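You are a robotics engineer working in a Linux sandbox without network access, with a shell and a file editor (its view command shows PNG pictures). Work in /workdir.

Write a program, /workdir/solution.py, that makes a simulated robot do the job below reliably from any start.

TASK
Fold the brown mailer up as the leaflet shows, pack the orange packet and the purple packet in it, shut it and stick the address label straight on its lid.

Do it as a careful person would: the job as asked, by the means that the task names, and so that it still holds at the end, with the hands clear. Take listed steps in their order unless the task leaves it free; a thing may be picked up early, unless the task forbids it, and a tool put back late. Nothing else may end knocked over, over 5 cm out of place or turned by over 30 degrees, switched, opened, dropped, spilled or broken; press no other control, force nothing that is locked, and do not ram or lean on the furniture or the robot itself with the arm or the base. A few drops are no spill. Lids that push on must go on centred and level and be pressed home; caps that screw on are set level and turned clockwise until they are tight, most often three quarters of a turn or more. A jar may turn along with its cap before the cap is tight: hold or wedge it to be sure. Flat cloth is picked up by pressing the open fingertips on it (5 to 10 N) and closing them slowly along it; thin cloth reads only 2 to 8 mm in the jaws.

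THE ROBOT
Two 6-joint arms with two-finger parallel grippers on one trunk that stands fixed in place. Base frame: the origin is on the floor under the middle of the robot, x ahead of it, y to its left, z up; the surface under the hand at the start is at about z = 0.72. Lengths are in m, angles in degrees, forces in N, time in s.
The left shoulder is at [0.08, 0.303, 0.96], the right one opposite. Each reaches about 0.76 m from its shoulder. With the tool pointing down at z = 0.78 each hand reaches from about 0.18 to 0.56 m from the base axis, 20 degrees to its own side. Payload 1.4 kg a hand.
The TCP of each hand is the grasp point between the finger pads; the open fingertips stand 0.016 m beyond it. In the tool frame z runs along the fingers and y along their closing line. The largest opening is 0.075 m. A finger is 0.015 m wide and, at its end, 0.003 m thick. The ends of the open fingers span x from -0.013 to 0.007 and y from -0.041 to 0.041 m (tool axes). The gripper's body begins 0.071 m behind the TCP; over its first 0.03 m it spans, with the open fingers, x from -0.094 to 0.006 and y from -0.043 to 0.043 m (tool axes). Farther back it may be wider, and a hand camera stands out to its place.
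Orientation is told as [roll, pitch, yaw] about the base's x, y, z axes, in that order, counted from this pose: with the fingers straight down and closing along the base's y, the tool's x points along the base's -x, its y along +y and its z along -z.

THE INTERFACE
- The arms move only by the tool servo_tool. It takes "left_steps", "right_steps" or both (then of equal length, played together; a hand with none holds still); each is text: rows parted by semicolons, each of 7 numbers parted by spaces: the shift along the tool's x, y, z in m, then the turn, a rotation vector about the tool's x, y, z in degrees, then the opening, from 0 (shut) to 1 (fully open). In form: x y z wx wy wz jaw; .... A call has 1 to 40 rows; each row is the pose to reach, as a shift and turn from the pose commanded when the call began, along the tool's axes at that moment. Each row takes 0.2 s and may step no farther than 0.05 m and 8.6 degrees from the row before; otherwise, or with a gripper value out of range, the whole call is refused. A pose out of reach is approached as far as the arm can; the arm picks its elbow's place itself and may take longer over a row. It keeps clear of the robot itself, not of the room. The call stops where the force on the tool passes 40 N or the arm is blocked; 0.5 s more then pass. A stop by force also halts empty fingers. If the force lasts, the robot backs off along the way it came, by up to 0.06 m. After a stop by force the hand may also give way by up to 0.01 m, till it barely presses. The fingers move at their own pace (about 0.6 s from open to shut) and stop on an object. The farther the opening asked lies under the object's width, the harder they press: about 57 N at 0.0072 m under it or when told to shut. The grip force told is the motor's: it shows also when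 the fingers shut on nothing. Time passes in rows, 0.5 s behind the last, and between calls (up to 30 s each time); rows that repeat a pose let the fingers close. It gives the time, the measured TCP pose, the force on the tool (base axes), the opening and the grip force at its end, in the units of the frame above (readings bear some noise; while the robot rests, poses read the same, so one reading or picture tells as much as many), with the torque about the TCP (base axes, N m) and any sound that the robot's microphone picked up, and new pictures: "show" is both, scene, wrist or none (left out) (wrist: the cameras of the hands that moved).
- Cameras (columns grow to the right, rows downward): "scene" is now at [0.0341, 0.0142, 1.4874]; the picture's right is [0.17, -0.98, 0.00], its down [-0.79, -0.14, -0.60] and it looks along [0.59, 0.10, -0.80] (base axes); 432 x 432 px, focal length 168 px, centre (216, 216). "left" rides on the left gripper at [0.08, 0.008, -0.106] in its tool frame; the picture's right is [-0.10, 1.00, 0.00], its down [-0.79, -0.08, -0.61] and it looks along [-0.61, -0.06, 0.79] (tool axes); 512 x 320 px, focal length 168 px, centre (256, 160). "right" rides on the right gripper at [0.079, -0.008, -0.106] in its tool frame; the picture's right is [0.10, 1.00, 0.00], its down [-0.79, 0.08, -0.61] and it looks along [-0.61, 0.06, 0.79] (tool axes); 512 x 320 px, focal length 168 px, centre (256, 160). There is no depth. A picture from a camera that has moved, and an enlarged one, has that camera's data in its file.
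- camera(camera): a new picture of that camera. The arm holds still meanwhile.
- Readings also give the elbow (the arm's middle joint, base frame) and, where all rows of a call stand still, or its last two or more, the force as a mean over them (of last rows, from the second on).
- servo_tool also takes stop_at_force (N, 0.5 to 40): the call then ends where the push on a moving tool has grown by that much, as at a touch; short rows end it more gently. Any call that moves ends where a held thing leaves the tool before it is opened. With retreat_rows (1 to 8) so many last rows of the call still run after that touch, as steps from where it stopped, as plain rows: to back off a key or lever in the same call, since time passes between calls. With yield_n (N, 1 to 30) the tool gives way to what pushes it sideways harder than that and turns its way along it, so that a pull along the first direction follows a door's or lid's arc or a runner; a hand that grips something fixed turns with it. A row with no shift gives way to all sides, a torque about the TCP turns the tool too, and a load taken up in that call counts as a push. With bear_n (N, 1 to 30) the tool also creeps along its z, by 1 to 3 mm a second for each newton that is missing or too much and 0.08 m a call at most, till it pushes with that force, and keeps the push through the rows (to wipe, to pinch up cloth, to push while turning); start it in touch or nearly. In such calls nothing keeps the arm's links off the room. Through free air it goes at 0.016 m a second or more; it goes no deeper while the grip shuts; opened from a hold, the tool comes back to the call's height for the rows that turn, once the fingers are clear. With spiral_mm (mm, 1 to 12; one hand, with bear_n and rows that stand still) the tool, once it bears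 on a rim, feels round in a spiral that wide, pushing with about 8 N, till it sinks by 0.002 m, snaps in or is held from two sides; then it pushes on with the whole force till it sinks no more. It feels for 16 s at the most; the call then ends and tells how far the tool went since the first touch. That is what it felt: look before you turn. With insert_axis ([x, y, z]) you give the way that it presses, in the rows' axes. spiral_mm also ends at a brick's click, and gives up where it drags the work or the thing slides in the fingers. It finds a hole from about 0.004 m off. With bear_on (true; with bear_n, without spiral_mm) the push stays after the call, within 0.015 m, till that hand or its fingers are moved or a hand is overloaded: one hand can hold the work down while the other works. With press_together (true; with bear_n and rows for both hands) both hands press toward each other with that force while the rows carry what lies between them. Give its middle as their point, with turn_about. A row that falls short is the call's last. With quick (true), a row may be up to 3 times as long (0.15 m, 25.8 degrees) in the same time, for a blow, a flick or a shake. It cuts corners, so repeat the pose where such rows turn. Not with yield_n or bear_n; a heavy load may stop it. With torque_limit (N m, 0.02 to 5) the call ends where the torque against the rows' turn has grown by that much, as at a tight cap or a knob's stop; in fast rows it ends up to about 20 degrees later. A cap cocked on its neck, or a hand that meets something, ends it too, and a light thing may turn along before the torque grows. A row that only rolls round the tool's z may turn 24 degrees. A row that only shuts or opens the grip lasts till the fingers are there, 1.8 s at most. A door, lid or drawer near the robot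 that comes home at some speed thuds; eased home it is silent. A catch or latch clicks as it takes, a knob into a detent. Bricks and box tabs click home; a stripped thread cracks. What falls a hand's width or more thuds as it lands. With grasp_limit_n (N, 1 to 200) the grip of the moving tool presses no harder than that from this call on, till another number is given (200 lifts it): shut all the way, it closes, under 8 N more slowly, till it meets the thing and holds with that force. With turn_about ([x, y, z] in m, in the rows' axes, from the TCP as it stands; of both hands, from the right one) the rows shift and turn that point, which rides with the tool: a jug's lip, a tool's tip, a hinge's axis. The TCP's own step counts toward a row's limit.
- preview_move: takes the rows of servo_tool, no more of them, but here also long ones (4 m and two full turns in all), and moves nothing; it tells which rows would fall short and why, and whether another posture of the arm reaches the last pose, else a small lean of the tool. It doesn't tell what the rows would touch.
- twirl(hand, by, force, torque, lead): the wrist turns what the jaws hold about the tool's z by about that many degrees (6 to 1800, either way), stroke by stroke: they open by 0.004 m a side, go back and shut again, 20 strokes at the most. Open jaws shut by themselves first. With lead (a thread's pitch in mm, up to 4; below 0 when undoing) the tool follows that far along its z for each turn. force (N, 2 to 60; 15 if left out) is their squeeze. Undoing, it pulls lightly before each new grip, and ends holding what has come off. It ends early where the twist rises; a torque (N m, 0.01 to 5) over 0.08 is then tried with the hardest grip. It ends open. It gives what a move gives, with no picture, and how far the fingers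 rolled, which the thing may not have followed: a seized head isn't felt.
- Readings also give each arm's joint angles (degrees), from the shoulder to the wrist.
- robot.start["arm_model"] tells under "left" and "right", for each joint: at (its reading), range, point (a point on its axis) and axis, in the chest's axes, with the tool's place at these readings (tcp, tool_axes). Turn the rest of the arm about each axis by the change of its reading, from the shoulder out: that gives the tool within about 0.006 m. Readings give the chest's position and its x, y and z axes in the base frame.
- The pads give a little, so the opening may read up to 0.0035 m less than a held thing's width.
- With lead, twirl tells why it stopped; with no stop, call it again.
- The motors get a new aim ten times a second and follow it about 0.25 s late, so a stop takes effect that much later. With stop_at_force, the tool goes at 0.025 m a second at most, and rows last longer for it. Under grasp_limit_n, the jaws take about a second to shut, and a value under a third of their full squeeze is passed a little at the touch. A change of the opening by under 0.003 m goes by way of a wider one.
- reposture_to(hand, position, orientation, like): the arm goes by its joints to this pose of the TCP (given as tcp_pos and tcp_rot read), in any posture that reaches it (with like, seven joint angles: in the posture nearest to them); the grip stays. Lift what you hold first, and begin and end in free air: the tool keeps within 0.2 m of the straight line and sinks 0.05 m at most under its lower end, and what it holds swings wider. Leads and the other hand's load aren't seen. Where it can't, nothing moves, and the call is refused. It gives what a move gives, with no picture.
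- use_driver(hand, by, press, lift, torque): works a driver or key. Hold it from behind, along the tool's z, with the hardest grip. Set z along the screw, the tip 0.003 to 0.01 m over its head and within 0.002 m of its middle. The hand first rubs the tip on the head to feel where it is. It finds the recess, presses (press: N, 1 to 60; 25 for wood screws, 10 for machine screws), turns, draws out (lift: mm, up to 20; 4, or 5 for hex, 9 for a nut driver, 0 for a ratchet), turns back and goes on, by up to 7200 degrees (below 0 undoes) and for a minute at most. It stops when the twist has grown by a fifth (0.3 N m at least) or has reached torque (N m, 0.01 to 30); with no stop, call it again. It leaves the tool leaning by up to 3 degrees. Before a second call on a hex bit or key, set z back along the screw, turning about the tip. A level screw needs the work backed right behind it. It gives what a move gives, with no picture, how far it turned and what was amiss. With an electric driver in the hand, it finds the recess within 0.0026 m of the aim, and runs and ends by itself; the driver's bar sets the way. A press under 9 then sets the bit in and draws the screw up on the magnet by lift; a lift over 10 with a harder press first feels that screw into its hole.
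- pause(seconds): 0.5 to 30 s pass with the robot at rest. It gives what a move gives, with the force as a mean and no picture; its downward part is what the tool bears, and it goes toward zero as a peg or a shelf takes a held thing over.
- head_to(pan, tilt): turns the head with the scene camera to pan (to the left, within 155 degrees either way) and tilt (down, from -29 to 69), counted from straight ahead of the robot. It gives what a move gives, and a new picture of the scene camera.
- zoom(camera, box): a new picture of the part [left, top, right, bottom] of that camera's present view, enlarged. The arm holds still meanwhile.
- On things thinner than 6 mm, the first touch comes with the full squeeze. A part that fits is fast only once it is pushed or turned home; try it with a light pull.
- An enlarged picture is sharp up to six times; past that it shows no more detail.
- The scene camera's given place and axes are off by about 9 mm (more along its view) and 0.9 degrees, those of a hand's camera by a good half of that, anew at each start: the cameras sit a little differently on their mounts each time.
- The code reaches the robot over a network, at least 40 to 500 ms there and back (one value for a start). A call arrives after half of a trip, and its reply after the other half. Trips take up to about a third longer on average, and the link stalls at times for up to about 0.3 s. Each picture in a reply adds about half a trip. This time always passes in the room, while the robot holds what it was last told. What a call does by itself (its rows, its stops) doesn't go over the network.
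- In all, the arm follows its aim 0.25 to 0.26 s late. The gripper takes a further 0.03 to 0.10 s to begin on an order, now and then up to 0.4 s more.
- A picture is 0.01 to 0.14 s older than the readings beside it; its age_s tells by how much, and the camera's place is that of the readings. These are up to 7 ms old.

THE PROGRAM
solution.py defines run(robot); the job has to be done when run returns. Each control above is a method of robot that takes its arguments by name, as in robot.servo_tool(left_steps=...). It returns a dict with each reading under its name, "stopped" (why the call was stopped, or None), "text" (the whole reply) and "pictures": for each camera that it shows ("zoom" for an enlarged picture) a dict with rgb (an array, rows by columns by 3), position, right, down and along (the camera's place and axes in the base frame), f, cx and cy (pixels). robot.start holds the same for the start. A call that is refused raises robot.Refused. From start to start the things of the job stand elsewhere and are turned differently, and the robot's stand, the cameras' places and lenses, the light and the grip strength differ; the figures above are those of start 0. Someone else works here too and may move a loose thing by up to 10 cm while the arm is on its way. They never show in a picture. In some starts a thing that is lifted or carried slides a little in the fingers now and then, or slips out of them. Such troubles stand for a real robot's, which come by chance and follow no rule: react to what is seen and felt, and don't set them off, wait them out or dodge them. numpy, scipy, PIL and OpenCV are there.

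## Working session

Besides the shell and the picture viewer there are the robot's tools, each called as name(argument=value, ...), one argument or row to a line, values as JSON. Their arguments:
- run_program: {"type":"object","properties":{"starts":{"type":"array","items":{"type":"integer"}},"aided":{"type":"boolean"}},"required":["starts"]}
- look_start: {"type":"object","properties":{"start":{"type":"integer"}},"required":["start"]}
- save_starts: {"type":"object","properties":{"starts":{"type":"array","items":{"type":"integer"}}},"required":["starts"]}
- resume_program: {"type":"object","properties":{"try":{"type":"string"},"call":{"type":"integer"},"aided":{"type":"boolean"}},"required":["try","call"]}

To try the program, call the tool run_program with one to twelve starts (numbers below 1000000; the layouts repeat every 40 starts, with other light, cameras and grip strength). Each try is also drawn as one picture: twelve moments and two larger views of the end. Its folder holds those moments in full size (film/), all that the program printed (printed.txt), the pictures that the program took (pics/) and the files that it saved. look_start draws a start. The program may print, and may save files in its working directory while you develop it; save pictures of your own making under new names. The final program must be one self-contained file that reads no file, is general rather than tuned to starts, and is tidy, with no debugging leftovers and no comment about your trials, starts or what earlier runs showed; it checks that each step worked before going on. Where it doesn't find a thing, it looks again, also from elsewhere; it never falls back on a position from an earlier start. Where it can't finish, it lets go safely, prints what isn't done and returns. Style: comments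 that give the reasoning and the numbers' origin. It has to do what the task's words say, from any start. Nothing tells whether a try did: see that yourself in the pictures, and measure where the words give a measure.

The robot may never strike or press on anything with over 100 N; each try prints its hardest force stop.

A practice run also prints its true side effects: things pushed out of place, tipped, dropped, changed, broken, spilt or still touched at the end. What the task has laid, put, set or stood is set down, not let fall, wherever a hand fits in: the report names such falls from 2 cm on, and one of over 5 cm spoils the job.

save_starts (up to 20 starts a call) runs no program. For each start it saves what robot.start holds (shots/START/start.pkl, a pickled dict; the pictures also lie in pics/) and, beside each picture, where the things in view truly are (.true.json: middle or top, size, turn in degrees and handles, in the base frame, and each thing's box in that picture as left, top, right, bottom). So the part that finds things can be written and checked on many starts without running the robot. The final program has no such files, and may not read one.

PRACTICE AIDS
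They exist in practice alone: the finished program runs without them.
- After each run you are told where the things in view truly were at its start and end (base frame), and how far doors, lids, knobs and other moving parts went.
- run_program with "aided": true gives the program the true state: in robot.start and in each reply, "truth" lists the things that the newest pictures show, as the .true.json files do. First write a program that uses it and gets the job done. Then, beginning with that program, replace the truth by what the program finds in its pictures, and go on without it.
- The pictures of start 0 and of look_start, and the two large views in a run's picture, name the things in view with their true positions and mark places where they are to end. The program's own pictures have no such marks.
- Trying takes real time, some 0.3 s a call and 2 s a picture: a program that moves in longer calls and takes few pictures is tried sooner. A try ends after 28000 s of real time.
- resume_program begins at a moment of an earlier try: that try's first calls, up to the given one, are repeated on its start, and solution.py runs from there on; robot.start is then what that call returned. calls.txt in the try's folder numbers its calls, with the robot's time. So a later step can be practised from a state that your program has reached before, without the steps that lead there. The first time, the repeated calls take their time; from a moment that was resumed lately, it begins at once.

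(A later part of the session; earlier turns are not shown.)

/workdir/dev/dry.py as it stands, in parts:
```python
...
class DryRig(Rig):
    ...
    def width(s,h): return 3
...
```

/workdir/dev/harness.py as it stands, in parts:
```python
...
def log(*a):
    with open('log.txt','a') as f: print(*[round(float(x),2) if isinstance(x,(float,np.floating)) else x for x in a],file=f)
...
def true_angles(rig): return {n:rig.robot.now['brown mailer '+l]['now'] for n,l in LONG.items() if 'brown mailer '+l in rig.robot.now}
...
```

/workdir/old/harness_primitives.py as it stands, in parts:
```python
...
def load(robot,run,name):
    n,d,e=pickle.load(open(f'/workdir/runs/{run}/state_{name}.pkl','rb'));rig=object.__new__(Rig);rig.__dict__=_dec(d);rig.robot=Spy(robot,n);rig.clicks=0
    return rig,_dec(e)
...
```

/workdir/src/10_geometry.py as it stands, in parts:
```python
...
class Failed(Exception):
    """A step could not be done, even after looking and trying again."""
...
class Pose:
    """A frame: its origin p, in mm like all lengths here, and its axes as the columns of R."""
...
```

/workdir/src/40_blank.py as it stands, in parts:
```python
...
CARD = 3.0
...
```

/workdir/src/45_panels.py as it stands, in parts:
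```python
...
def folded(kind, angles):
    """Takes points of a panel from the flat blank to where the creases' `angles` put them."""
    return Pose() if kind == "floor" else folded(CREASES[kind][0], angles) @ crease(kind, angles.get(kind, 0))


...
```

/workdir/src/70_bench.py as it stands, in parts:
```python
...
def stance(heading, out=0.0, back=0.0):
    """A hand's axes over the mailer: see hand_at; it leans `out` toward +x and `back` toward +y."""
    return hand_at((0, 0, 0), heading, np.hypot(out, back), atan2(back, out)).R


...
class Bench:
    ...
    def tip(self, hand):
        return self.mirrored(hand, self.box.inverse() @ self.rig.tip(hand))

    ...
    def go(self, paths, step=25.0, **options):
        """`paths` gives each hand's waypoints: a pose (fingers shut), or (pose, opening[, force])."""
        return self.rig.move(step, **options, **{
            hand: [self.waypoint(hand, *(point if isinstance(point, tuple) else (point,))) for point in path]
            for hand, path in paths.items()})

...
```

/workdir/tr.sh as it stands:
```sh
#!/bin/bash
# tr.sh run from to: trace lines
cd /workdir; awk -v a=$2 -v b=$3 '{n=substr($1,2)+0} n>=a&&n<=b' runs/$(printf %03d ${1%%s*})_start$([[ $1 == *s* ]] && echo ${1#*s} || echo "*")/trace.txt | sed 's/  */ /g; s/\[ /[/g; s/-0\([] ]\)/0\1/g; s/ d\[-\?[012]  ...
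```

```bash
cd /workdir && cat src/78_flaps.py src/80_packets.py src/85_lid.py src/88_label.py src/90_job.py; sed -n 1,75p src/45_panels.py
```

```text
# --------------------------------------------------------------- lid wings

def bend_wing(bench, hand, most):
    lid = bench.side(hand)

    def on_wing(angle, force=0.0):
        wing = folded("wing", lid | {"wing": angle})
        axes = stance(*blend(angle, {-40: (150, 55, 5), 0: (150, 55, 0), 60: (150, 58, -20), 160: (150, 61, -34)}))
        return Pose(wing @ (104, 143, -4), axes), 0, force * wing.R[:, 2]

    start, end = on_wing(-45)[0], on_wing(60)[0]
    bench.go({hand: [Pose(start.p + (50, -5, 10), start.toward(ASIDE, 0.5).R), start]})
    bench.go({hand: [on_wing(a, 4 if a < 60 else 3) for a in range(-20, 151, 24)]}, 8)
    bench.follow(hand, [on_wing(most, 3)])
    bench.rig.wait(SETTING_S)
    bench.go({hand: [on_wing(a) for a in (140, 115, 90)] + [end, ASIDE]}, 15)


def fold_wing(bench, hand):
    held = Pose((1, -9, CARD), stance(188, 27, -5))
    hold_down(bench, OTHER[hand], held, way=[held.shifted((0, -50, 80)), held.shifted((0, -10, 60))])
    for attempt in attempts(3, f"the {hand} wing does not stay folded"):
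        bend_wing(bench, hand, 165 + 4 * attempt)
        if bench.look(hand, {"wing": 94})["wing"] > 84:
            break
    bench.let_go(OTHER[hand])


# ----------------------------------------------------------------- packets

GENTLE_GRIP_N = 6                   # the full squeeze crushes a packet


def reach_room(hand, tip):
    """Like joint_room, but an elbow that is nearly straight has only millimetres left."""
    return min(joint_room(hand, tip), inverse(hand, tip)[2] - JOINT_LOW[2] - 22)


def packet_grip(bench, packet):
    """The hand, and its pose in the packet's frame, that suit both the pick and the mailer best."""
    options = []
    for hand, frame, lean in product(HANDS, (packet, packet @ Pose(R=rz(180))), range(15, 31, 5)):
        grip = hand_at((-8, 0, 5), 0, lean, 180)
        laid = bench.box @ Pose(R=rz(90 - 90 * SIDE[hand]))
        room = min(reach_room(hand, pose @ grip) for pose in (frame, frame.shifted(60 * Z), laid))
        options.append((min(room, 25) - abs(lean - 22) / 10, hand, frame, grip))
    return max(options, key=lambda option: option[0])


def carry_in(bench, hand, frame, grip, layer):
    """Take the packet at `frame` and lay it in the tray. The hand comes in from the front, under the wings."""
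    def holding(x, y, z):
        return bench.box @ Pose((-x * SIDE[hand], y, z), rx(9) @ rz(90 - 90 * SIDE[hand])) @ grip

    rig, pick, level = bench.rig, frame @ grip, CARD + layer * PACKET[2] + 3
    rig.move(15, **{hand: pick})
    rig.move(rest=5, grasp_limit_n=GENTLE_GRIP_N, **{hand: (pick, 0)})
    if abs(rig.width(hand) - PACKET[1]) > 6:
        rig.move(15, **{hand: [(pick, FULL_OPENING), pick.shifted(70 * Z)]})
    else:
        # It is carried low, so that it would not fall far.
        rig.move(20, **{hand: [pick.shifted(32 * Z), holding(200, -60, 32)]})
        bench.has_moved()
        beside, ahead, high, low = holding(165, -60, 75), holding(-4, -60, 75), holding(-4, -14, 70), holding(-4, 0, level)
        rig.move(20, **{hand: [holding(175, -60, 32), beside]})
        if rig.width(hand) > PACKET[1] - 6:
            rig.move(20, **{hand: [ahead, high]})
            rig.move(10, rest=2, **{hand: [holding(-4, -4, level + 12), low]})
            rig.move(12, **{hand: [(low, 56)] * 3 + [holding(-4, -3, level + 20), (high, 10), ahead, beside]})
    rig.move(grasp_limit_n=200, **{hand: rig.aim(hand).shifted(30 * Z)})
    rig.park(hand)


def is_packed(bench, colour, layer):
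    """Whether the packet's top shows against the card, and well within the walls."""
    picture = bench.rig.close_up(bench.box.p, 110)
    packet, contrast = match_outline(picture, coloured(picture, colour, 1), PACKET_SHAPE, (CARD + (layer + 1) * PACKET[2],),
                                     (0, 0), (45, 35), 1.5, range(0, 180, 5), bench.box)
    return contrast > 0.17 and (abs(outline_at(bench.box.inverse() @ packet, PACKET_SHAPE)) < (78, 54)).all()


def pack(bench, colour, layer):
    rig = bench.rig
    rig.park(*HANDS)
    for _ in attempts(7, f"the {colour} packet does not go in"):
        packet = find_packet(rig, colour)
        room, hand, frame, grip = packet_grip(bench, packet)
        if room < 4:
            slide_packet(rig, packet, packet.p + 80 * unit(bench.box @ (-250, 0, 0) - packet.p))
            continue
        rig.move(35, **{hand: ((frame @ grip).shifted(70 * Z), FULL_OPENING)})
        # From above it, the hand's own camera tells whether the packet is still there.
        picture = rig.hand_picture(hand)
        frame, contrast = match_outline(picture, coloured(picture, colour), PACKET_SHAPE, (0, PACKET[2]), frame.p, (15, 15), 1,
                                        frame.yaw + np.arange(-9, 10, 1.5))
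        if contrast < 0.6:
            rig.park(hand)
            continue
        carry_in(bench, hand, frame, grip, layer)
        bench.look()
        if is_packed(bench, colour, layer):
            return


# ----------------------------------------------------------------- the lid

SIDE_VIEW = Pose((160, -35, 205), stance(150, 28, -12))


def fence_in(bench, hand):
    """Stand the open fingers behind the back wall, the lower one on the table: the packed tray
    cannot be held down any more, and this keeps it from being pushed away."""
    stand = placed((48, 57, 0), stance(90, 45, 7), (6, -35 - 3.3, 0))
    hold_down(bench, hand, stand, 70, [stand.shifted((115, 16, 30)), stand.shifted((0, 12, 10))])


def crease_lid(bench, hand, lid):
    """Break the tuck flap's crease and the lid's, in one grip on the flap."""
    def gripping(angle, tuck=0.0, depth=30):
        flap = folded("tuck", lid | {"lid": angle, "tuck": tuck})
        return Pose(flap @ (0, 257.7 - depth, CARD / 2), flap.R @ rx(-90) @ stance(180, 34, 0))

    up = lid["lid"]
    bench.go({hand: [(gripping(up, 0, -15).shifted((80, -70, 0)), 40), (gripping(up, 0, -15).shifted(30 * X), 40), (gripping(up), 40)]})
    bench.go({hand: [gripping(up)]}, rest=3)
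    bench.go({hand: [(gripping(5, a).shifted(3 * Y), 0, (0, 2, -4)) for a in range(11, 72, 15)]}, 8, rest=20)
    bench.go({hand: [(gripping(a, 74 - a).shifted(3 * Y), 0, (0, 1, -4)) for a in range(15, 66, 10)]}, 10, rest=25)
    bench.go({hand: [(gripping(a, 74 - a).shifted(3 * Y), 0, (0, 1, -1)) for a in (55, 45, 36)]}, 12)
    bench.go({hand: [(gripping(36, 38, depth).shifted(3 * Y), 24) for depth in (30, 30, -14)]}, 15)


def fold_tuck(bench, hand, lid):
    """Push the flap's edge toward the lid's hinge: that bends the flap without shutting the lid."""
    def on_edge(angle, tuck, push=0.0, clear=0.0):
        edge = folded("tuck", lid | {"lid": angle, "tuck": tuck}) @ (-12, 257.7 + clear, 0)
        way = unit(folded("back", lid) @ (-12, 107.2, 0) - edge)
        lean = min(20, 252 - lid["back"] - angle - tuck)
        return placed(edge, rx(-lean) @ stance(180, 34, 0), flank(-1, 9)), 0, push * (way - 0.2 * Z)

    start = on_edge(lid["lid"], lid["tuck"], clear=14)[0]
    bench.go({hand: [start.shifted((60, -25, 35)), start.shifted((0, -12, 15)), start]}, 15)
    for tuck in np.linspace(lid["tuck"], 120, 7)[1:]:
        bench.follow(hand, [on_edge(np.interp(tuck, (lid["tuck"], 70), (lid["lid"], 46)), tuck, 7)])
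    bench.rig.wait(SETTING_S)
    end = on_edge(42, 55, clear=10)[0]
    bench.go({hand: [on_edge(44, tuck) for tuck in (105, 85, 70)] + [end, end.shifted(50 * Z)]}, 12)


def shut_lid(bench, hand, lid):
    """The front fingertip steers the flap in behind the front wall while the rear one lowers the lid."""
    def fingers(y, z, opening, lean, push=0.0, down=0.0):
        pose = placed((-12, y + hinge, z), rx(lean) @ stance(180, 30, 0), (6, opening / 2, 0))
        return pose, opening, np.array((0, push, -down))

    hinge = 54.7 * cos(lid["back"]) - 2
    bench.go({hand: [fingers(-36, 175, 46, 0), fingers(-36, 145, 46, 0)]})
    for w in ((-38, 119, 46, 0, 2, 3), (-37, 101, 46, 8, 3, 5), (-36, 80, 46, 16, 4, 5), (-38, 70, 46, 19, 4, 5), (-42, 62, 46, 20, 3, 5)):
        bench.follow(hand, [fingers(*w)])
    for w in ((-62, 67, 62, 10, 0, 4), (-78, 64, 72, 5, 0, 4), (-86, 57, 72, 0, 0, 6), (-86, 57, 72, 0, 0, 12)):
        bench.go({hand: [fingers(*w)]}, 7, rest=3)
    bench.rig.wait(SETTING_S)
    bench.go({hand: [fingers(-86, 58, 72, 0), fingers(-86, 120, 72, 0)]}, 10)


def shut_mailer(bench, hand="right"):
    def measure(lid, tuck):
        """From above, the lid's angles hardly show, so the hand looks at them from the side."""
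        here, opening = bench.tip(hand), bench.rig.arms[hand].opening
        bench.go({hand: [(Pose((*here.p[:2], max(here.p[2] + 15, 175)), here.R), opening), (SIDE_VIEW, opening)]})
        bench.look(hand, {"lid": lid, "tuck": tuck}, camera=hand)
        bench.has_moved()
        return bench.side(hand)

    fence_in(bench, OTHER[hand])
    lid = bench.side(hand)
    for _ in attempts(3, "the lid does not fold"):
        crease_lid(bench, hand, lid)
        lid = measure(36, 26)
        if lid["lid"] > 20 and lid["tuck"] > 12:
            break
    for _ in attempts(6, "the lid does not stay shut"):
        if lid["tuck"] < 55:
            fold_tuck(bench, hand, lid)
            lid = measure(36, 70)
        else:
            shut_lid(bench, hand, lid)
            lid = measure(92, 86)
        if lid["back"] + lid["lid"] > 172:
            break
    bench.let_go(OTHER[hand])
    for side in HANDS:
        bench.lock(side, {"front": 88, "back": 89, "lid": 92, "tuck": 86, "wing": 92})


# --------------------------------------------------------------- the label
# Its frame stands on the table under its middle; it is fed out toward -y.

LID_HEIGHT = 55.5
LABEL_PLACE = Pose((18, 1, 0))      # on the lid, a little right of its middle, as in the leaflet
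LABEL_PITCH = 50                    # flatter than this, the gripper's body would meet the table
LABEL_BITE = 14                     # how much of the label lies between the pads


def holding_label(frame, grip, y, z, opening=0.0, pitch=LABEL_PITCH, depth=0.0):
    """The waypoint that has the lower pad at (0, y, z) of `frame`, `depth` from its tip, and the label
    pointing along +y and `pitch` degrees down. `grip` is the hand's pose in the label's frame."""
    return frame @ Pose((0, y, z), rx(-pitch)) @ grip.shifted((0, 35 - LABEL_BITE + depth, opening / 2)), opening


def label_grip(hand, label):
    """Fingers one above the other, turned aside in the label's plane if the robot's stand is in the way."""
    def grip(swing):
        return Pose((0, LABEL_BITE - 35, 0), rz(swing) @ rx(-90) @ rz(90 - 90 * SIDE[hand]))

    def merit(swing):
        poses = [holding_label(label, grip(swing), y, FEEDER_HEIGHT + z)[0] for y, z in ((-50, -10), (-15, 5), (0, 85))]
        # The corners of the gripper's body, of its camera and of the wrist have to stay beyond x = 130.
        nearest = min((pose @ [(-94, 0, -122), (100, 0, -148), (-44, 0, -205)])[:, 0].min() for pose in poses)
        return min(*(reach_room(hand, pose) for pose in poses), (nearest - 130) / 2, 14) - abs(swing) / 8

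    return grip(max(range(-30, 31, 10), key=merit))


def take_label(rig, hand, label):
    """The label's free end stands 21 mm out from the feeder. The lower finger bends it up, so that
    the hand can grip it from above, and the hand peels the rest off the backing."""
    def under_edge(angle, opening, back=0.0, up=0.0):
        return holding_label(label, grip, -14 - 21 * cos(angle) - back, FEEDER_HEIGHT + 21 * sin(angle) + up, opening, depth=LABEL_BITE)

    for _ in attempts(4, "the label does not stay where it was seen"):
        label = find_label(rig, label)
        grip = label_grip(hand, label)
        rig.move(25, **{hand: under_edge(0, 36, 22, 60)})
        picture = rig.hand_picture(hand)
        _, contrast = match_outline(picture, white(picture), LABEL_SHAPE, (FEEDER_HEIGHT,), label.p, (8, 8), 0.7,
                                    label.yaw + np.arange(-5, 6))
        if contrast > 0.5:
            break
        rig.park(hand)
    rig.move(20, **{hand: under_edge(0, 36, 22)})
    rig.settle(hand, *under_edge(0, 36, 4))
    rig.move(6, **{hand: [under_edge(angle, 36) for angle in (0, 25, LABEL_PITCH)]})
    rig.move(6, rest=3, **{hand: under_edge(LABEL_PITCH, 0)})
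    rig.move(5, **{hand: [under_edge(LABEL_PITCH, 0, -y, z) for y, z in ((5, 15), (12, 30), (15, 50), (15, 80))]})
    return grip


def see_label(rig, plane, height=0.0):
    """The label's pose in a plane, near that plane's origin, or None."""
    picture = rig.close_up(plane @ (0, 0, height), 130)
    pose, contrast = match_outline(picture, white(picture), LABEL_SHAPE, (height,), (0, 0), (35, 35), 0.7, range(-30, 31), plane)
    return pose if contrast > 0.6 else None


def lay_label(bench, hand, grip):
    """The label hangs straight on from the pads, 56 mm of it. Its far edge is set on the lid first,
    and the rest laid down from there. The other hand presses that end on and then holds the
    mailer, which weighs less than it takes to peel the lower finger off the glue."""
    def holding(y, z, *more):
        return holding_label(bench.box @ LABEL_PLACE, grip, y, LID_HEIGHT + z, *more)

    rig, helper = bench.rig, OTHER[hand]
    middle = bench.mirrored(helper, LABEL_PLACE).p + LID_HEIGHT * Z
    far_end, behind = Pose(middle + 21 * Y, stance(180, 24, 4)), Pose(middle + (10, 43, 0), stance(150, 48, 23))
    rig.move(20, **{hand: holding(-4, 60)})
    for y, z in ((-4, 42), (-14, 27), (-19, 14), (-21, 7)):
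        rig.settle(hand, *holding(y, z))
    bench.go({helper: [(far_end.shifted(by), 8) for by in ((100, 10, 60), (0, 0, 40), (0, 0, 12))]})
    bench.go({helper: [(far_end, 8)] + [(far_end.shifted(-2 * Z), 8, -6 * Z)] * 4 + [(far_end.shifted(10 * Z), 8)]}, 5)
    hold_down(bench, helper, behind, way=[behind.shifted(25 * Z)], is_held=True, force=7)
    rig.move(6, **{hand: [holding(-23, 5, opening, pitch) for pitch, opening in ((60, 10), (75, 20), (85, 20))]
                   + [holding(-52, 8, 24, 85), holding(-62, 20, 24, 80)]})
    rig.move(20, **{hand: holding(-75, 70, 24, 65)})
    rig.park(hand)
    bench.let_go(helper)


def press_label(bench, hand, label):
    """Dab it down all over; wiping would drag the mailer along."""
    spots = [bench.mirrored(hand, label @ Pose((0, y, LID_HEIGHT))).p for y in (0, 10, 20, 29, -10, -20, -29)]
    for opening in (8, 42):
        poses = [Pose(spot, stance(90, 0, -20)) for spot in spots]
        bench.go({hand: [(poses[0].shifted(30 * Z), opening)]})
        bench.has_moved()
        bench.go({hand: [(pose.shifted(z * Z), opening, -force * Z) for pose in poses
                         for z, force in ((7, 0), (0, 5), (0, 5), (7, 0))]}, 8)
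    bench.go({hand: [poses[0].shifted(60 * Z)]})


def stick_label(bench):
    rig, held = bench.rig, None
    rig.park(*HANDS)
    label = find_label(rig)
    hand = nearer_hand(label.p[1])
    # The wrist only rolls far enough if the mailer's front is turned toward that shoulder.
    bench.home = on_table(max(400, bench.table.edge + 75), 25 * SIDE[hand], -90 - 26 * SIDE[hand])
    for _ in attempts(4, "the label does not go on"):
        bench.look()
        square_up(bench, 16)
        rig.park(*HANDS)
        # A label that was held and is not on the lid may still be on the finger.
        if not held:
            grip = take_label(rig, hand, label)
        # Held nearly level, the label shows the scene camera how it sits in the fingers.
        rig.move(20, **{hand: [holding_label(bench.box @ LABEL_PLACE, grip, -16, z, pitch=pitch)
                               for z, pitch in ((150, LABEL_PITCH), (90, 20))]})
        held = see_label(rig, rig.tip(hand) @ grip.inverse())
        if held:
            bench.look()
            lay_label(bench, hand, held.inverse() @ rig.tip(hand))
        rig.park(*HANDS)
        bench.look()
        stuck = see_label(rig, bench.box @ LABEL_PLACE, LID_HEIGHT + 2)
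        if stuck:
            break
    press_label(bench, hand, bench.box.inverse() @ stuck)
    rig.park(hand)


# ----------------------------------------------------------------- the job

def survey(bench):
    rig = bench.rig
    bench.box = find_bearings(rig)
    bench.packets = {colour: find_packet(rig, colour) for colour in PACKET_TINTS}
    loose = [outline_at(packet, PACKET_SHAPE) for packet in bench.packets.values()]
    bench.table = Table(rig.table_picture(), loose + [outline_at(bench.box, BLANK_SHAPE)])


def lay_square(bench):
    """With its lid up, the mailer can lie farther back, and it has to suit both hands alike."""
    bench.home = on_table(max(372, bench.table.edge + 48), bench.home.p[1], -90)
    square_up(bench)


def recentre(bench):
    """The tray needs less room than the blank did, so it can go where the lid is easiest to reach."""
    bench.home = on_table(max(392, bench.table.edge + 66), np.clip(bench.box.p[1], 5, 55), -92)
    square_up(bench, 12)


STEPS = [("find the things", survey),
         ("lay the mailer ready", lay_ready),
         ("raise the front wall", raise_front_wall),
         ("lift the back wall", break_back_crease),
         ("raise the back wall", raise_back_wall),
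         ("square the mailer up", lay_square),
         ("turn the right ears in", turn_ears, "right"),
         ("turn the left ears in", turn_ears, "left"),
         ("raise the left wall", raise_side, "left"),
         ("roll the left wall over", roll_side, "left"),
         ("raise the right wall", raise_side, "right"),
         ("roll the right wall over", roll_side, "right"),
         ("square the tray up", recentre),
         ("fold the right wing", fold_wing, "right"),
         ("fold the left wing", fold_wing, "left"),
         ("pack the orange packet", pack, "orange", 0),
         ("pack the purple packet", pack, "purple", 1),
         ("shut the lid", shut_mailer),
         ("stick the label on", stick_label)]


def run(robot):
    bench = Bench(Rig(robot))
    for done, (_, step, *arguments) in enumerate(STEPS):
        try:
            step(bench, *arguments)
        except (Failed, robot.Refused) as trouble:
            print(f"Stopped because {trouble}. Not done: " + ", ".join(name for name, *_ in STEPS[done:]))
            return
# -------------------------------------------------- the mailer as it is folded

# Every panel of the right half or the middle: its parent, a point of its crease on the flat
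# blank, and the direction (degrees from x) in which it lies from that crease.
CREASES = {"front": ("floor", (0, -52.5), -90), "back": ("floor", (0, 52.5), 90),
           "lid": ("back", (0, 107.2), 90), "tuck": ("lid", (0, 209.2), 90),
           "front ear": ("front", (80, 0), 0), "back ear": ("back", (80, 0), 0), "wing": ("lid", (72, 0), 0),
           "outer": ("floor", (83.2, 0), 0), "top": ("outer", (138.2, 0), 0), "inner": ("top", (145.1, 0), 0)}
EAR = [(80, 55.7), (127.8, 59), (127.8, 90), (102, 103.7), (80, 105.2)]
# Their corners, anticlockwise, and which of the sides after these corners are cut, not creased.
OUTLINES = {"floor": (rectangle(-83, 83, -52.5, 52.5), ()),
            "front": (rectangle(-80, 80, -107.2, -52.5), (0,)),
            "back": (rectangle(-80, 80, 52.5, 107.2), ()),
            "lid": (rectangle(-72, 72, 107.2, 209.2), ()),
            "tuck": ([(-67, 209.2), (67, 209.2), (67, 236), (61, 251), (45, 257.7), (-45, 257.7), (-61, 251),
                      (-67, 236)], range(1, 8)),
            "front ear": ([(x, -y) for x, y in EAR[::-1]], range(4)),
            "back ear": (EAR, range(4)),
            "wing": ([(72, 110), (85, 114), (98, 124), (111, 138), (117.5, 153), (117.5, 186), (72, 202.5)], range(6)),
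            "outer": (rectangle(83.2, 138.2, -54, 54), (0, 2)),
            "top": (rectangle(138.2, 145.1, -50, 50), (0, 2)),
            "inner": ([(145.1, -50), (197.7, -47), (197.7, 47), (145.1, 50)], range(3))}
MIDDLE = ("floor", "front", "back", "lid", "tuck")
# All 17 panels by name, as (kind, side), the floor first and parents before their children.
PANELS = ({kind: (kind, "right") for kind in MIDDLE}
          | {f"{side} {kind}": (kind, side) for side in HANDS for kind in CREASES if kind not in MIDDLE})
FOLDS = list(PANELS)[1:]


def panel_name(kind, side):
    return kind if kind in MIDDLE else f"{side} {kind}"


PARENT = {name: panel_name(CREASES[kind][0], side) for name, (kind, side) in PANELS.items() if name in FOLDS}


def crease(kind, angle):
    _, point, direction = CREASES[kind]
    hinge = np.array([*point, CARD / 2])
    R = turn(angle * np.array([sin(direction), -cos(direction), 0]))
    return Pose(hinge - R @ hinge, R)


def folded(kind, angles):
    """Takes points of a panel from the flat blank to where the creases' `angles` put them."""
    return Pose() if kind == "floor" else folded(CREASES[kind][0], angles) @ crease(kind, angles.get(kind, 0))


class Rim:
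    """A panel's corners on both faces, and points round it in the middle of the card's thickness."""

    def __init__(self, outline, cut):
        corners = np.array([(x, y, CARD / 2) for x, y in outline])
        sides = [points_along([side], 5, 2) for side in zip(corners, np.roll(corners, -1, 0))]
        self.points, self.directions = map(np.vstack, zip(*sides))
        self.cut = np.concatenate([np.full(len(points), index in cut) for index, (points, _) in enumerate(sides)])
        self.corners = np.vstack([corners + face * CARD / 2 * Z for face in (-1, 1)])
        self.outward = np.cross(unit(np.roll(corners, -1, 0) - corners), Z)
        self.bounds = (self.outward * corners).sum(1)


RIMS = [Rim(*OUTLINES[kind]) for kind, _ in PANELS.values()]
CUT = np.concatenate([rim.cut for rim in RIMS])


class Shape:
    """The mailer in the base frame, from x, y, yaw and the angles of FOLDS."""

    def __init__(self, state):
        self.state = np.array(state, float)
        self.angles = dict(zip(FOLDS, self.state[3:]))
        self.box = on_table(*self.state[:3])
        poses = {"floor": self.box}
        for name in FOLDS:
            kind, side = PANELS[name]
```

```bash
cd /workdir && ./tr.sh 104 262 330
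```

```text
#263 right_walls:16 F=82 B=70 Lfe=96 Lbe=85 Lo=46 Lt=38 Rfe=90 Rbe=83 |l [70 -96 43] e[2 -1 1] F[1 0 4] H25
#264 right_walls:17 F=90 |l [68 -95 42] e[0 0 0] F[1 4 -2] H25
#265 right_walls:18 |l [170 -35 140] e[0 0 0] F[-2 -5 0] H23
#266 right_walls:23 |l [86 119 119] e[0 -1 1] F[-1 6 1] H23
#267 right_walls:24 B=87 |l [87 83 122] e[1 -1 0] F[-1 4 0] H24
#268 right_walls:25 |l [171 -37 137] e[1 -2 -3] F[0 5 -2] H23
#270 roll_over:15 |l [153 -12 90] e[0 0 0] F[1 0 3] H24
#271 roll_over:16 Lbe=90 Lo=90 Lt=75 Li=8 |l [66 -8 52] e[0 0 0] F[0 -1 4] w73.9 H24
#272 roll_over:18 Lt=99 Li=44 |l [69 -5 25] e[-1 7 5] F[2 -3 4] w33.3 H23
#273 roll_over:21 Lfe=94 Li=59 |l [73 -4 23] e[1 1 1] F[2 -4 3] w23.4 H23
#274 seat_tabs:4 Lfe=89 Lo=89 Lt=90 Li=66 |l [78 -14 37] e[-2 6 1] F[0 -1 -2] w18.4 H23
#275 seat_tabs:5 Lt=95 Li=63 |l [78 -14 37] e[-1 6 1] F[0 1 -1] w17.1 H23
#276 seat_tabs:7 Lt=97 |l [79 -14 35] e[-1 5 3] F[0 -3 6] w16.5 H24
#277 seat_tabs:7 |l [79 -14 32] e[0 3 4] F[0 -4 11] w17.2 H23
#278 seat_tabs:7 |l [78 -13 29] e[-1 3 4] F[0 -2 13] w18.1 H24
#279 seat_tabs:9 Lt=70 Li=109 |l [81 -18 35] e[1 2 -1] F[-1 4 -3] w17.7 H24
#280 seat_tabs:4 |l [81 -18 35] e[1 2 -1] F[-1 4 -4] w17.7 H22
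#281 seat_tabs:5 |l [80 -19 35] e[1 1 -1] F[-1 5 0] w9.8 H23
#282 seat_tabs:7 |l [80 -19 34] e[1 0 2] F[1 -6 9] w9.8 H24
#283 seat_tabs:7 |l [81 -18 32] e[2 -1 4] F[0 -1 11] w9.8 H23
#284 seat_tabs:7 |l [81 -18 28] e[2 -2 3] F[1 -4 13] w9.9 H23
#285 seat_tabs:9 |l [81 -19 36] e[1 1 0] F[-1 4 -3] w17.7 H23
#286 seat_tabs:4 |l [81 -20 40] e[1 0 -2] F[-1 1 -3] w17.7 H23
#287 seat_tabs:5 |l [81 -20 41] e[1 0 -1] F[-1 1 -1] w9.3 H23
#288 seat_tabs:7 |l [81 -20 40] e[1 -2 2] F[1 -6 6] w9.3 H22
#289 seat_tabs:7 |l [82 -20 39] e[2 -3 4] F[1 -10 20] w9.3 H22
#290 seat_tabs:7 |l [81 -20 37] e[2 -4 6] F[2 -7 28] w9.3 H21
#291 seat_tabs:9 |l [82 -22 40] e[3 -2 -2] F[0 4 -1] w18.3 H22
#292 roll_over:23 |l [171 -34 140] e[1 1 0] F[-2 -5 -1] H23
#294 press_wall_top:3 |l [77 -12 68] e[1 0 2] F[0 0 3] H22
#295 press_wall_top:4 |l [76 -14 60] e[0 -2 -1] F[-2 2 -3] H22
#296 press_wall_top:5 |l [172 -34 141] e[2 1 1] F[-2 -5 0] H23
#297 roll_over:15 |l [153 -13 91] e[1 -1 1] F[1 0 2] H22
#298 roll_over:16 |l [66 -7 52] e[1 1 0] F[0 0 3] w74.2 H23
#299 roll_over:18 Li=80 |l [70 -7 23] e[0 4 2] F[2 -3 3] w32.4 H23
#300 roll_over:21 Lt=76 Li=86 |l [74 -6 20] e[1 1 0] F[1 1 3] w23.3 H21
#301 seat_tabs:4 Lt=71 Li=88 |l [79 -17 36] e[-1 3 0] F[0 0 -2] w18.4 H23
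#302 seat_tabs:5 Lt=77 Li=93 |l [80 -17 36] e[1 3 0] F[1 -1 0] w13.1 H22
#303 seat_tabs:7 Lt=75 Li=96 |l [81 -17 34] e[1 2 2] F[1 -3 8] w12.3 H22
#304 seat_tabs:7 |l [81 -17 31] e[1 1 3] F[2 -5 12] w12.5 H21
#305 seat_tabs:7 |l [80 -16 27] e[1 0 2] F[1 -3 10] w13.4 H22
#306 seat_tabs:9 Lt=68 Li=92 |l [79 -17 36] e[-1 3 0] F[-1 4 -4] w17.9 H22
#307 seat_tabs:4 |l [79 -17 36] e[-1 3 0] F[-2 4 -3] w18.0 H21
#308 seat_tabs:5 Lt=74 Li=98 |l [80 -18 36] e[0 2 0] F[0 0 0] w11.7 H23
#309 seat_tabs:7 |l [81 -17 35] e[1 1 3] F[2 -7 9] w11.9 H22
#310 seat_tabs:7 Lt=71 Li=103 |l [80 -17 32] e[1 0 3] F[1 -2 10] w11.6 H21
#311 seat_tabs:7 |l [80 -16 28] e[1 -1 4] F[2 -4 11] w12.1 H21
#312 seat_tabs:9 Li=104 |l [82 -19 35] e[2 1 -1] F[-1 3 -2] w18.4 H22
#313 seat_tabs:4 |l [81 -20 41] e[1 0 -1] F[0 0 -4] w18.4 H22
#314 seat_tabs:5 |l [81 -20 41] e[1 0 -1] F[0 1 1] w9.9 H22
#315 seat_tabs:7 |l [81 -20 40] e[1 -1 2] F[3 -7 5] w10.0 H22
#316 seat_tabs:7 |l [81 -20 39] e[2 -3 4] F[3 -8 19] w10.0 H21
#317 seat_tabs:7 |l [81 -20 38] e[2 -4 7] F[3 -7 27] w10.0 H21
#318 seat_tabs:9 Lt=68 Li=86 |l [79 -20 41] e[-1 0 -1] F[0 5 -2] w17.9 H22
#319 roll_over:23 Lbe=85 Li=63 |l [172 -36 139] e[2 -1 -1] F[-2 -6 0] H22
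#321 roll_over:15 Lo=52 Lt=55 |l [154 -12 91] e[1 0 2] F[0 -1 3] H21
#322 roll_over:16 B=90 Lfe=94 Lbe=94 Lo=18 Lt=92 Li=51 |l [82 -9 46] e[17 -1 -6] F[4 -5 5] w74.2 H21
#323 roll_over:18 F=88 B=87 Lfe=101 Lbe=101 Lo=23 Lt=77 Li=94 |l [67 -7 24] e[-3 4 3] F[2 -3 3] w32.6 H21
#324 roll_over:21 |l [71 -6 22] e[-1 1 1] F[1 -1 2] w23.7 H22
#325 seat_tabs:4 |l [81 -20 37] e[1 0 1] F[-1 3 -2] w18.6 H22
#326 seat_tabs:5 Lfe=91 Lbe=91 Lo=14 Lt=75 |l [80 -20 37] e[0 0 1] F[0 0 1] w2.9 H20
#327 seat_tabs:7 |l [81 -19 35] e[1 -1 3] F[1 -5 9] w2.9 H21
#328 seat_tabs:7 F=93 Lo=16 Lt=70 Li=86 |l [80 -16 32] e[1 1 4] F[0 -5 10] w2.9 H20
#329 seat_tabs:7 |l [81 -17 31] e[2 -1 6] F[2 -10 24] w2.8 H20
#330 seat_tabs:9 F=89 B=85 Lfe=94 Lbe=93 Lo=18 Li=83 |l [81 -18 36] e[1 2 0] F[-2 3 -3] w18.2 H21
```

```bash
cd /workdir && ./tr.sh 103s59 270 296; cat tr.sh; cat dev/harness.py; cat mk.sh
```

```text
#270 roll_over:15 |l [152 -12 89] e[0 0 0] F[0 1 4]
#271 roll_over:16 Lbe=90 Lo=90 Lt=74 Li=8 |l [66 -8 53] e[0 0 1] F[0 -3 4] w73.7
#272 roll_over:18 Lt=99 Li=44 |l [69 -5 24] e[-2 7 4] F[3 -2 6] w33.3
#273 roll_over:21 Lfe=93 Li=59 |l [73 -4 23] e[1 1 1] F[2 -4 5] w23.6
#274 roll_over:25 Lfe=90 Lt=68 Li=112 |l [81 -3 23] e[2 2 1] F[1 -5 6] w8.7
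#275 roll_over:26 Lt=70 Li=107 |l [89 -10 19] e[-13 8 3] F[-3 1 1] w24.1
#276 roll_over:27 Lt=73 Li=98 |l [79 -6 21] e[2 -1 0] F[1 -1 -1] w16.4
#277 roll_over:25 Lt=69 Li=111 |l [82 -6 21] e[2 -1 0] F[-2 4 0] w8.2
#278 roll_over:26 Li=108 |l [91 -12 18] e[-18 13 4] F[-3 -1 4] w23.8
#279 roll_over:27 Lt=72 Li=99 |l [80 -6 20] e[2 -1 -1] F[-1 1 0] w16.1
#280 roll_over:25 Lt=68 Li=112 |l [83 -6 20] e[3 -1 -1] F[-1 4 0] w8.4
#281 roll_over:26 Li=107 |l [93 -13 17] e[-24 18 5] F[-6 1 3] w25.0
#282 roll_over:27 Lt=72 Li=100 |l [81 -7 20] e[3 -2 -1] F[1 -2 2] w16.2
#283 roll_over:30 Lbe=85 Li=63 |l [171 -34 139] e[1 1 -1] F[-2 -6 0]
#285 roll_over:15 Lo=52 Lt=55 |l [154 -12 89] e[1 0 0] F[1 -1 4]
#286 roll_over:16 B=90 Lbe=79 Lo=17 Lt=97 Li=33 |l [83 -8 47] e[18 0 -5] F[8 -5 11] w74.8
#287 roll_over:18 F=87 B=86 Lfe=101 Lbe=101 Lo=23 Lt=78 Li=94 |l [69 -7 24] e[-2 4 3] F[0 -1 2] w33.5
#288 roll_over:21 |l [71 -6 21] e[-1 1 1] F[2 -2 2] w24.2
#289 roll_over:25 Lfe=92 Lbe=92 Lo=14 Li=96 |l [80 -6 21] e[0 1 0] F[-2 4 0] w1.9
#290 roll_over:26 Lfe=89 Lbe=89 Lo=9 |l [93 -13 18] e[-8 7 2] F[-1 -1 1] w24.0
#291 roll_over:27 Lfe=92 Lbe=92 Lo=13 Lt=79 |l [80 -9 19] e[3 -2 -1] F[-1 3 -1] w16.0
#292 roll_over:25 Lbe=90 Lt=75 Li=90 |l [81 -9 19] e[1 -2 -1] F[-2 -1 0] w2.0
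#294 roll_over:26 d[2 2 -2] Lbe=84 Lo=0 Lt=42 Li=100 |l [90 -8 21] e[-19 19 8] F[-5 1 6] w23.9
#295 roll_over:27 d[2 2 -2] Lo=4 Lt=62 Li=84 |l [81 -5 22] e[4 2 2] F[-1 3 0] w16.1
#296 roll_over:25 d[2 2 -2] Lo=14 Lt=56 Li=64 |l [82 -6 22] e[2 1 1] F[-1 2 0] w2.2
#!/bin/bash
# tr.sh run from to: trace lines
cd /workdir; awk -v a=$2 -v b=$3 '{n=substr($1,2)+0} n>=a&&n<=b' runs/$(printf %03d ${1%%s*})_start$([[ $1 == *s* ]] && echo ${1#*s} || echo "*")/trace.txt | sed 's/  */ /g; s/\[ /[/g; s/-0\([] ]\)/0\1/g; s/ d\[-\?[012] -\?[012] -\?[01]\]//; s/ w0\.[0-9]//g; s/ t[0-9][0-9]* / /'


# development only: logging, state saving and restoring
import pickle,time,os,traceback,sys
np.set_printoptions(precision=1,suppress=True,linewidth=200)
RESUME=None;STOP=99;TRACE=()
def log(*a):
    with open('log.txt','a') as f: print(*[round(float(x),2) if isinstance(x,(float,np.floating)) else x for x in a],file=f)
AB={'front':'F','back':'B','lid':'Lid','tuck':'Tk'};LONG={'front':'front wall','back':'back wall','lid':'lid','tuck':'tuck flap'}
for _s in HANDS:
    for _k,_n,_a in(('front ear','front ear','fe'),('back ear','back ear','be'),('outer','outer wall','o'),('top','wall top','t'),('inner','inner wall','i'),('wing','lid wing','w')): LONG[f'{_s} {_k}']=f'{_s} {_n}';AB[f'{_s} {_k}']=_s[0].upper()+_a
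def caller(skip=()):
    f=sys._getframe(2)
    while f and (f.f_code.co_name in ('go','move','play','send','follow','settle','f','<listcomp>','<dictcomp>','measure')+tuple(skip) or f.f_code.co_name[0]=='_'): f=f.f_back
    return f'{f.f_code.co_name}:{f.f_lineno-f.f_code.co_firstlineno}'
class Spy:
    def __init__(s,robot,n=0): s.r=robot;s.start=robot.start;s.Refused=robot.Refused;s.n=n;s.T={};s.eat(robot.start)
    def eat(s,r):
        s.now={t['name']:t for t in r.get('truth') or []};s.T.update(s.now);s.t=r.get('time_s',s.__dict__.get('t',0))
    def __getattr__(s,k):
        def f(**kw):
            r=getattr(s.r,k)(**kw);s.n+=1;s.eat(r)
            if k=='servo_tool':
                for l in r['text'].split('\n'):
                    if not l.startswith(('left_','right_','time_s','chest','head pan')) and 'joints allow' not in l and 'stops so far' not in l:
                        key=caller().split(':')[0],l[:14];G[key]=G.get(key,0)+1
                        if 'stopped in' in l: open('stops.txt','a').write(l+'\n')
                        if G[key]<3 or 'heard' in l: log('   !',s.n,caller(),l.replace(', approached as far as the arm can','').split('; the comm')[0].split('(the read')[0][:130])
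            return r
        return f
def truth_pose(rig,name='brown mailer'):
    m=rig.robot.now.get(name);return m and on_table(m['centre'][0]*1000,m['centre'][1]*1000,m['yaw'])
def true_angles(rig): return {n:rig.robot.now['brown mailer '+l]['now'] for n,l in LONG.items() if 'brown mailer '+l in rig.robot.now}
def keep(rig,p,tag,state=None,extra=None):
    n=rig.robot.n;im=p.rgb.astype('u1').copy()
    if state is not None:
        S=Shape(state);pts=S.rim();v=~S.hides(pts,p.pose.p)
        for q in p.project(pts[v]): cv2.circle(im,tuple(np.rint(q*16).astype(int)),10,(255,0,0),-1,shift=4)
    cv2.putText(im,f'{n} {tag}',(4,16),0,.55,(255,255,0),2);cv2.imwrite(f's{n:04d}.jpg',im[...,::-1])
    b=G['bench'].box or Pose()
    pickle.dump((tag,'scene',p.rgb.astype('u1'),p.pose.p,p.pose.R,p.f,p.centre,rig.robot.now,b.p,b.R,extra),open(f's{n:04d}.pkl','wb'))
G={};LASTA={};I_=lambda v:str(np.rint(v).astype(int))
def err(rig,pose,name='brown mailer',period=360):
    t=truth_pose(rig,name)
    if not t: return ''
    d=rig.__dict__.get('d0') or Pose();e=(d@t).inverse()@pose;m=rig.robot.now[name]
    return f" d[{e.p[0]:.0f} {e.p[1]:.0f} {wrap(e.yaw,period):.0f}]"+(f" tilt{m['tilt']}" if m['tilt'] else '')
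_solve=Fit.solve
def _solve2(s,likely,before):
    st=_solve(s,likely,before);G['fit']=s,st,likely,before;return st
Fit.solve=_solve2
_look=Bench.look
def _look2(b,*a,**k):
    was=b.box;r=_look(b,*a,**k);rig=b.rig;fit,st,likely,before=G['fit'];c=caller();m=fit.misfit(st);mv=was.inverse()@b.box
    keep(rig,fit.picture,c,st,dict(state=st,likely=likely,before=before,expected=fit.expected,spread=fit.spread,card=fit.card.astype('f2')))
    T=true_angles(rig);s=''
    for n,v in b.angles.items():
        t=T.get(n);l=LASTA.get(n,(0,0));t_=l[1] if t is None else t
        if abs(v-l[0])>4 or abs(t_-l[1])>4: s+=f' {AB[n]}={v:.0f}'+('' if t is None else '.' if abs(t-v)<2.5 else f'/{t:.0f}');LASTA[n]=v,t_
    log(f"#{rig.robot.n} {c}"+(f" mv[{mv.p[0]:.0f} {mv.p[1]:.0f} {mv.yaw:.0f}]" if np.hypot(*mv.p[:2])>2.5 or abs(mv.yaw)>1.5 else '')+err(rig,b.box).replace('-0 ','0 ').replace('-0]','0]').replace(' d[0 0 0]','')+(f' MIS={m:.3f}' if m>.004 else '')+s)
    return r
Bench.look=_look2
_find=find
def _find2(rig,what,*a,**k):
    n=rig.robot.n;p=_find(rig,what,*a,**k);o=G.get(what);G[what]=p
    if o is None or np.linalg.norm(o.p-p.p)>3 or rig.robot.n-n>2: log(f"#{rig.robot.n} find {what} {I_(p.p[:2])} {p.yaw:.0f} c{G['contrast']:.2f} n{rig.robot.n-n}"+err(rig,p,what.replace('label','address label'),180))
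    return p
find=_find2
_match=match_outline
def _match2(picture,likeness,outline,*a):
    p,c=_match(picture,likeness,outline,*a);G['contrast']=c;rig=G['bench'].rig;w=caller()
    keep(rig,picture,f'{w} {c:.2f}')
    if not w.startswith(('find:','search_b')): log(f"#{rig.robot.n} match {w} {I_(p.p[:2])} {p.yaw:.0f} c{c:.2f}"+(err(rig,p,'address label') if 'label' in w else ''))
    return p,c
match_outline=_match2
_move=Rig.move
def _move2(rig,*a,**k):
    r=_move(rig,*a,**k);c=caller(('hold_down','let_go','feel_table'));b=G['bench'];s=f"#{rig.robot.n} t{rig.robot.t:.0f} {c}"
    if b.box is not None:
        s+=err(rig,b.box);T=true_angles(rig);L=G.setdefault('L',{})
        for n,v in T.items():
            if abs(v-L.get(n,0))>1.5: s+=f' {AB[n]}={v:.0f}';L[n]=v
        for h in HANDS:
            if k.get(h) is None and h in b.ways_out: s+=f" H{np.linalg.norm(rig.reply[h+'_wrist_force']):.0f}"
            if k.get(h) is not None:
                f=np.array((-SIDE[h],1,1));R=b.box.R.T
                s+=f" |{h[0]} {I_(b.tip(h).p)} e{I_(f*(R@(rig.tip(h).p-rig.aim(h).p)))} F{I_(f*(R@rig.reply[h+'_wrist_force']))}"+(f" w{rig.width(h):.1f}" if rig.width(h)>.1 else '')
    with open('trace.txt','a') as f: print(s,file=f)
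    return r
Rig.move=_move2
_send=Rig.send
def _send2(s,rows,o):
    for h,p in rows.items():
        r=[joint_room(h,x[0]) for x in p]
        if min(r)<1.01: log('   ! limit',s.robot.n+1,caller(),h,sum(x<1.01 for x in r),'of',len(r))
    return _send(s,rows,o)
Rig.send=_send2
def _enc(o):
    if isinstance(o,(Pose,Arm,Picture,Table,Rig,Bench)): return ('@',type(o).__name__,{k:_enc(v) for k,v in o.__dict__.items() if k not in('robot','smooth','redness')})
    if isinstance(o,dict): return {k:_enc(v) for k,v in o.items()}
    if isinstance(o,(list,tuple)): return type(o)(map(_enc,o))
    return o
def _dec(o):
    if isinstance(o,tuple) and len(o)==3 and isinstance(o[0],str) and o[0]=='@':
        x=object.__new__(globals()[o[1]]);x.__dict__=_dec(o[2]);return x
    if isinstance(o,dict): return {k:_dec(v) for k,v in o.items()}
    if isinstance(o,(list,tuple)): return type(o)(map(_dec,o))
    return o
def snap(b,tag,cam='scene',point=(0,20,30),r=170):
    keep(b.rig,b.rig.close_up(b.box@point,r) if cam=='scene' else b.rig.hand_picture(cam),tag)
def before_steps(b): pass
def run(robot):
    first=0
    if RESUME:
        first=RESUME[1];n,b,la=pickle.load(open(f'/workdir/runs/{RESUME[0]}/state_{first}.pkl','rb'));b=_dec(b);b.rig.robot=Spy(robot,n);LASTA.update(la)
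    else: b=Bench(Rig(Spy(robot)))
    G['bench']=b;rig=b.rig
    try:
        before_steps(b)
        for i,(name,step,*args) in list(enumerate(STEPS+[('END',None)]))[first:]:
            rig.reply={k:v for k,v in rig.reply.items() if k not in('pictures','truth')}
            pickle.dump((rig.robot.n,_enc(b),LASTA),open(f'state_{i}.pkl','wb'))
            log(f'== {i} {name} call {rig.robot.n} t{rig.robot.t:.0f}',f'box {I_(b.box.p[:2])} {b.box.yaw:.0f}' if b.box else '')
            if not step:
                snap(b,'end',r=110);l=truth_pose(rig,'address label')
                if l: d=truth_pose(rig).inverse()@l;log('label',d.p[:2],d.yaw,rig.robot.now['address label'],{AB[k]:v for k,v in true_angles(rig).items()})
            if i>=STOP or not step: break
            step(b,*args)
            if i==0 and truth_pose(rig): rig.d0=b.box@truth_pose(rig).inverse()
    except Exception as e: log('EXC',repr(e),[f'{f.name}:{f.line[:40]}' for f in traceback.extract_tb(e.__traceback__)[1:] if f.name[0]!='_'][-4:])
#!/bin/bash
# dev build: src + harness [+ experiment file].  mk.sh [run-number first-step [stop-step]] ; X=file adds an experiment
cd /workdir; cat src/*.py dev/harness.py $X > solution.py
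if [ -n "$2" ]; then D=$(basename runs/$(printf %03d ${1%%s*})_start$([[ $1 == *s* ]] && echo ${1#*s} || echo "*")); echo "RESUME=('$D',$2)" >> solution.py; echo $D $(python3 -c "import pickle;print(pickle.load(open('runs/$D/state_$2.pkl','rb'))[0])"); fi
[ -n "$3" ] && echo "STOP=$3" >> solution.py
[ -n "$STOP" ] && echo "STOP=$STOP" >> solution.py
python3 -c "exec(open('solution.py').read())"
```

```bash
cd /workdir && for r in 102s2 102s4 102s9 102s19 103s44 103s66 101s1; do d=runs/${r%%s*}_start${r#*s}; echo $r; grep -E "roll_over:(2[1-9]|3)|press_wall_top:4" $d/trace.txt | sed 's/  */ /g; s/\[ /[/g; s/ d\[[^]]*\]//; s/ t[0-9]* / /; s/ [LR][fb]e=[0-9]*//g; s/roll_over//; s/ e\[[^]]*\]//' | head -12 | tr '\n' ';'; echo; done; python3 - <<'E'
import pickle,glob
f=sorted(glob.glob('/workdir/runs/104_start59/s0*.pkl'))
for x in f[:3]:
    d=pickle.load(open(x,'rb'));print(x,[(k,{a:b for a,b in v.items() if a not in('name','box')}) for k,v in d[7].items() if 'left wall top' in k or 'left inner' in k or 'tab' in k])
E
```

```text
102s2
#256 :21 Li=58 |l [73 -6 25] F[4 -3 4] w23.6;#257 :25 Lt=70 Li=111 |l [81 -5 25] F[2 -3 3] w8.6;#258 :26 |l [90 -13 21] F[1 -2 3] w24.0;#259 :27 |l [79 -7 23] F[3 -3 0] w16.7;#260 :25 |l [82 -7 23] F[-2 2 0] w8.2;#261 :26 Li=108 |l [93 -13 20] F[-5 3 1] w24.3;#262 :27 |l [81 -9 22] F[-1 1 -2] w16.0;#263 :25 Li=112 |l [84 -9 22] F[-1 1 0] w8.7;#264 :26 B=86 Li=108 |l [95 -15 17] F[-8 2 2] w24.4;#265 :27 Lt=75 Li=104 |l [82 -9 22] F[-1 2 -2] w15.7;#266 :30 |l [170 -36 141] F[0 -3 -1];#269 press_wall_top:4 Lt=80 Li=99 |l [75 -14 60] F[-3 3 -2];
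102s4

102s9
#302 :21 Li=60 |l [72 -4 24] F[2 -3 4] w23.8;#303 :25 Lt=69 Li=111 |l [79 -4 24] F[2 -6 7] w8.3;#304 :26 Li=107 |l [88 -11 20] F[-2 -2 2] w24.6;#305 :27 |l [79 -7 21] F[0 0 0] w16.1;#306 :25 Li=112 |l [82 -7 21] F[0 1 1] w8.5;#307 :26 Li=108 |l [91 -12 19] F[-4 2 3] w24.1;#308 :27 |l [81 -7 20] F[2 -4 1] w15.9;#309 :25 Li=112 |l [83 -8 19] F[1 -3 4] w8.3;#310 :26 Li=109 |l [94 -13 17] F[-5 3 4] w24.7;#311 :27 Lt=76 Li=104 |l [82 -8 19] F[1 0 0] w15.5;#312 :30 |l [170 -34 140] F[-1 -5 0];#315 press_wall_top:4 Lt=93 Li=87 |l [75 -12 59] F[-1 5 -3];
102s19

103s44
#260 :21 Li=58 |l [73 -3 24] F[2 -3 4] w23.9;#261 :25 Lt=70 Li=110 |l [79 -3 24] F[-2 2 4] w8.5;#262 :26 |l [89 -10 21] F[-1 -1 3] w24.4;#263 :27 Lt=76 Li=102 |l [79 -7 22] F[-1 0 0] w16.3;#264 :25 |l [81 -6 22] F[-2 1 -1] w8.6;#265 :26 Lt=81 Li=100 |l [91 -12 19] F[-5 3 1] w24.8;#266 :27 |l [79 -5 22] F[-1 0 -1] w16.4;#267 :30 |l [171 -36 140] F[0 -4 -1];#301 :21 Ri=59 |r [73 -4 25] F[0 -1 4] w23.5;#302 :25 Rt=70 Ri=110 |r [80 -4 25] F[-1 1 4] w8.3;#303 :26 Rt=80 Ri=100 |r [91 -11 19] F[1 -1 1] w24.3;#304 :27 Ri=98 |r [80 -7 22] F[-1 0 -1] w15.7;
103s66

101s1
#207 :21 Li=58 |l [71 -5 23] F[3 -2 4] w24.4;#208 :25 B=86 Lt=69 Li=111 |l [79 -5 24] F[-2 1 3] w8.8;#209 :26 |l [89 -9 20] F[-2 -1 3] w24.2;#210 :27 Lt=77 Li=102 |l [78 -5 22] F[1 -1 -2] w15.4;#211 :25 |l [81 -5 22] F[-3 4 -1] w8.5;#212 :26 Lt=82 Li=99 |l [93 -12 18] F[-6 0 4] w24.9;#213 :27 |l [79 -6 21] F[-2 1 -4] w15.6;#214 :30 |l [170 -36 141] F[1 -4 -1] w0.2;#242 :21 Ri=59 |r [72 -3 25] F[3 -2 1] w24.0;#243 :25 Rt=69 Ri=111 |r [80 -3 25] F[-1 0 5] w8.8;#244 :26 Ri=104 |r [88 -8 22] F[-1 -1 4] w24.6;#245 :27 Rt=73 Ri=98 |r [80 -7 23] F[0 -1 -1] w16.0;
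/workdir/runs/104_start59/s0269.pkl [('brown mailer left inner wall', {'centre': [0.423, 0.25, 0.795], 'handles': [[0.423, 0.252, 0.814]], 'moves': 'turns', 'axis': [1.0, 0.01, 0.0], 'pivot': [0.423, 0.248, 0.768], 'now': 1.4, 'shut_open': [90.0, 0.0]})]
/workdir/runs/104_start59/s0293.pkl [('brown mailer left inner wall', {'centre': [0.42, 0.203, 0.752], 'handles': [[0.42, 0.202, 0.733]], 'moves': 'turns', 'axis': [1.0, 0.04, 0.0], 'pivot': [0.42, 0.204, 0.779], 'now': 108.8, 'shut_open': [90.0, 0.0]})]
/workdir/runs/104_start59/s0320.pkl [('brown mailer left inner wall', {'centre': [0.42, 0.216, 0.776], 'handles': [[0.421, 0.197, 0.779]], 'moves': 'turns', 'axis': [1.0, 0.04, 0.0], 'pivot': [0.419, 0.243, 0.771], 'now': 63.1, 'shut_open': [90.0, 0.0]})]
```

```bash
cd /workdir && cp /tmp/x.py dev/x_lift.py && cat > /tmp/x.py <<'E'
def tab(b,hand,tag):
    T=true_angles(b.rig);a={k:T[f'{hand} {k}'] for k in('outer','top','inner')};p=folded('inner',a)@(200.2,0,CARD/2)
    log(tag,*a.values(),'tab',p[0],p[2],'w',b.rig.width(hand),I_(b.tip(hand).p),I_(b.rig.reply[hand+'_wrist_force']))
def seat_tabs(b,hand,z):
    clicks=b.rig.clicks;y=b.tip(hand).p[1]
    A=lambda w:(Pose((84.7-max(w,10)/2,y,z-3),stance(90,0,-33)),w)
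    w0=24
    for w in (17,13.5,10,10,6.5,0,7,10.5,14,11,11,8,12,16,20):
        b.go({hand:[A(v) for v in np.linspace(w0,w,8)]},8);w0=w;tab(b,hand,w)
        if b.rig.clicks>clicks: break
    raise Failed('end')
E
grep -n "^CARD" src/*.py; X=/tmp/x.py ./mk.sh 103s59 9 10
```

```text
src/40_blank.py:5:CARD = 3.0
103_start59 262
```

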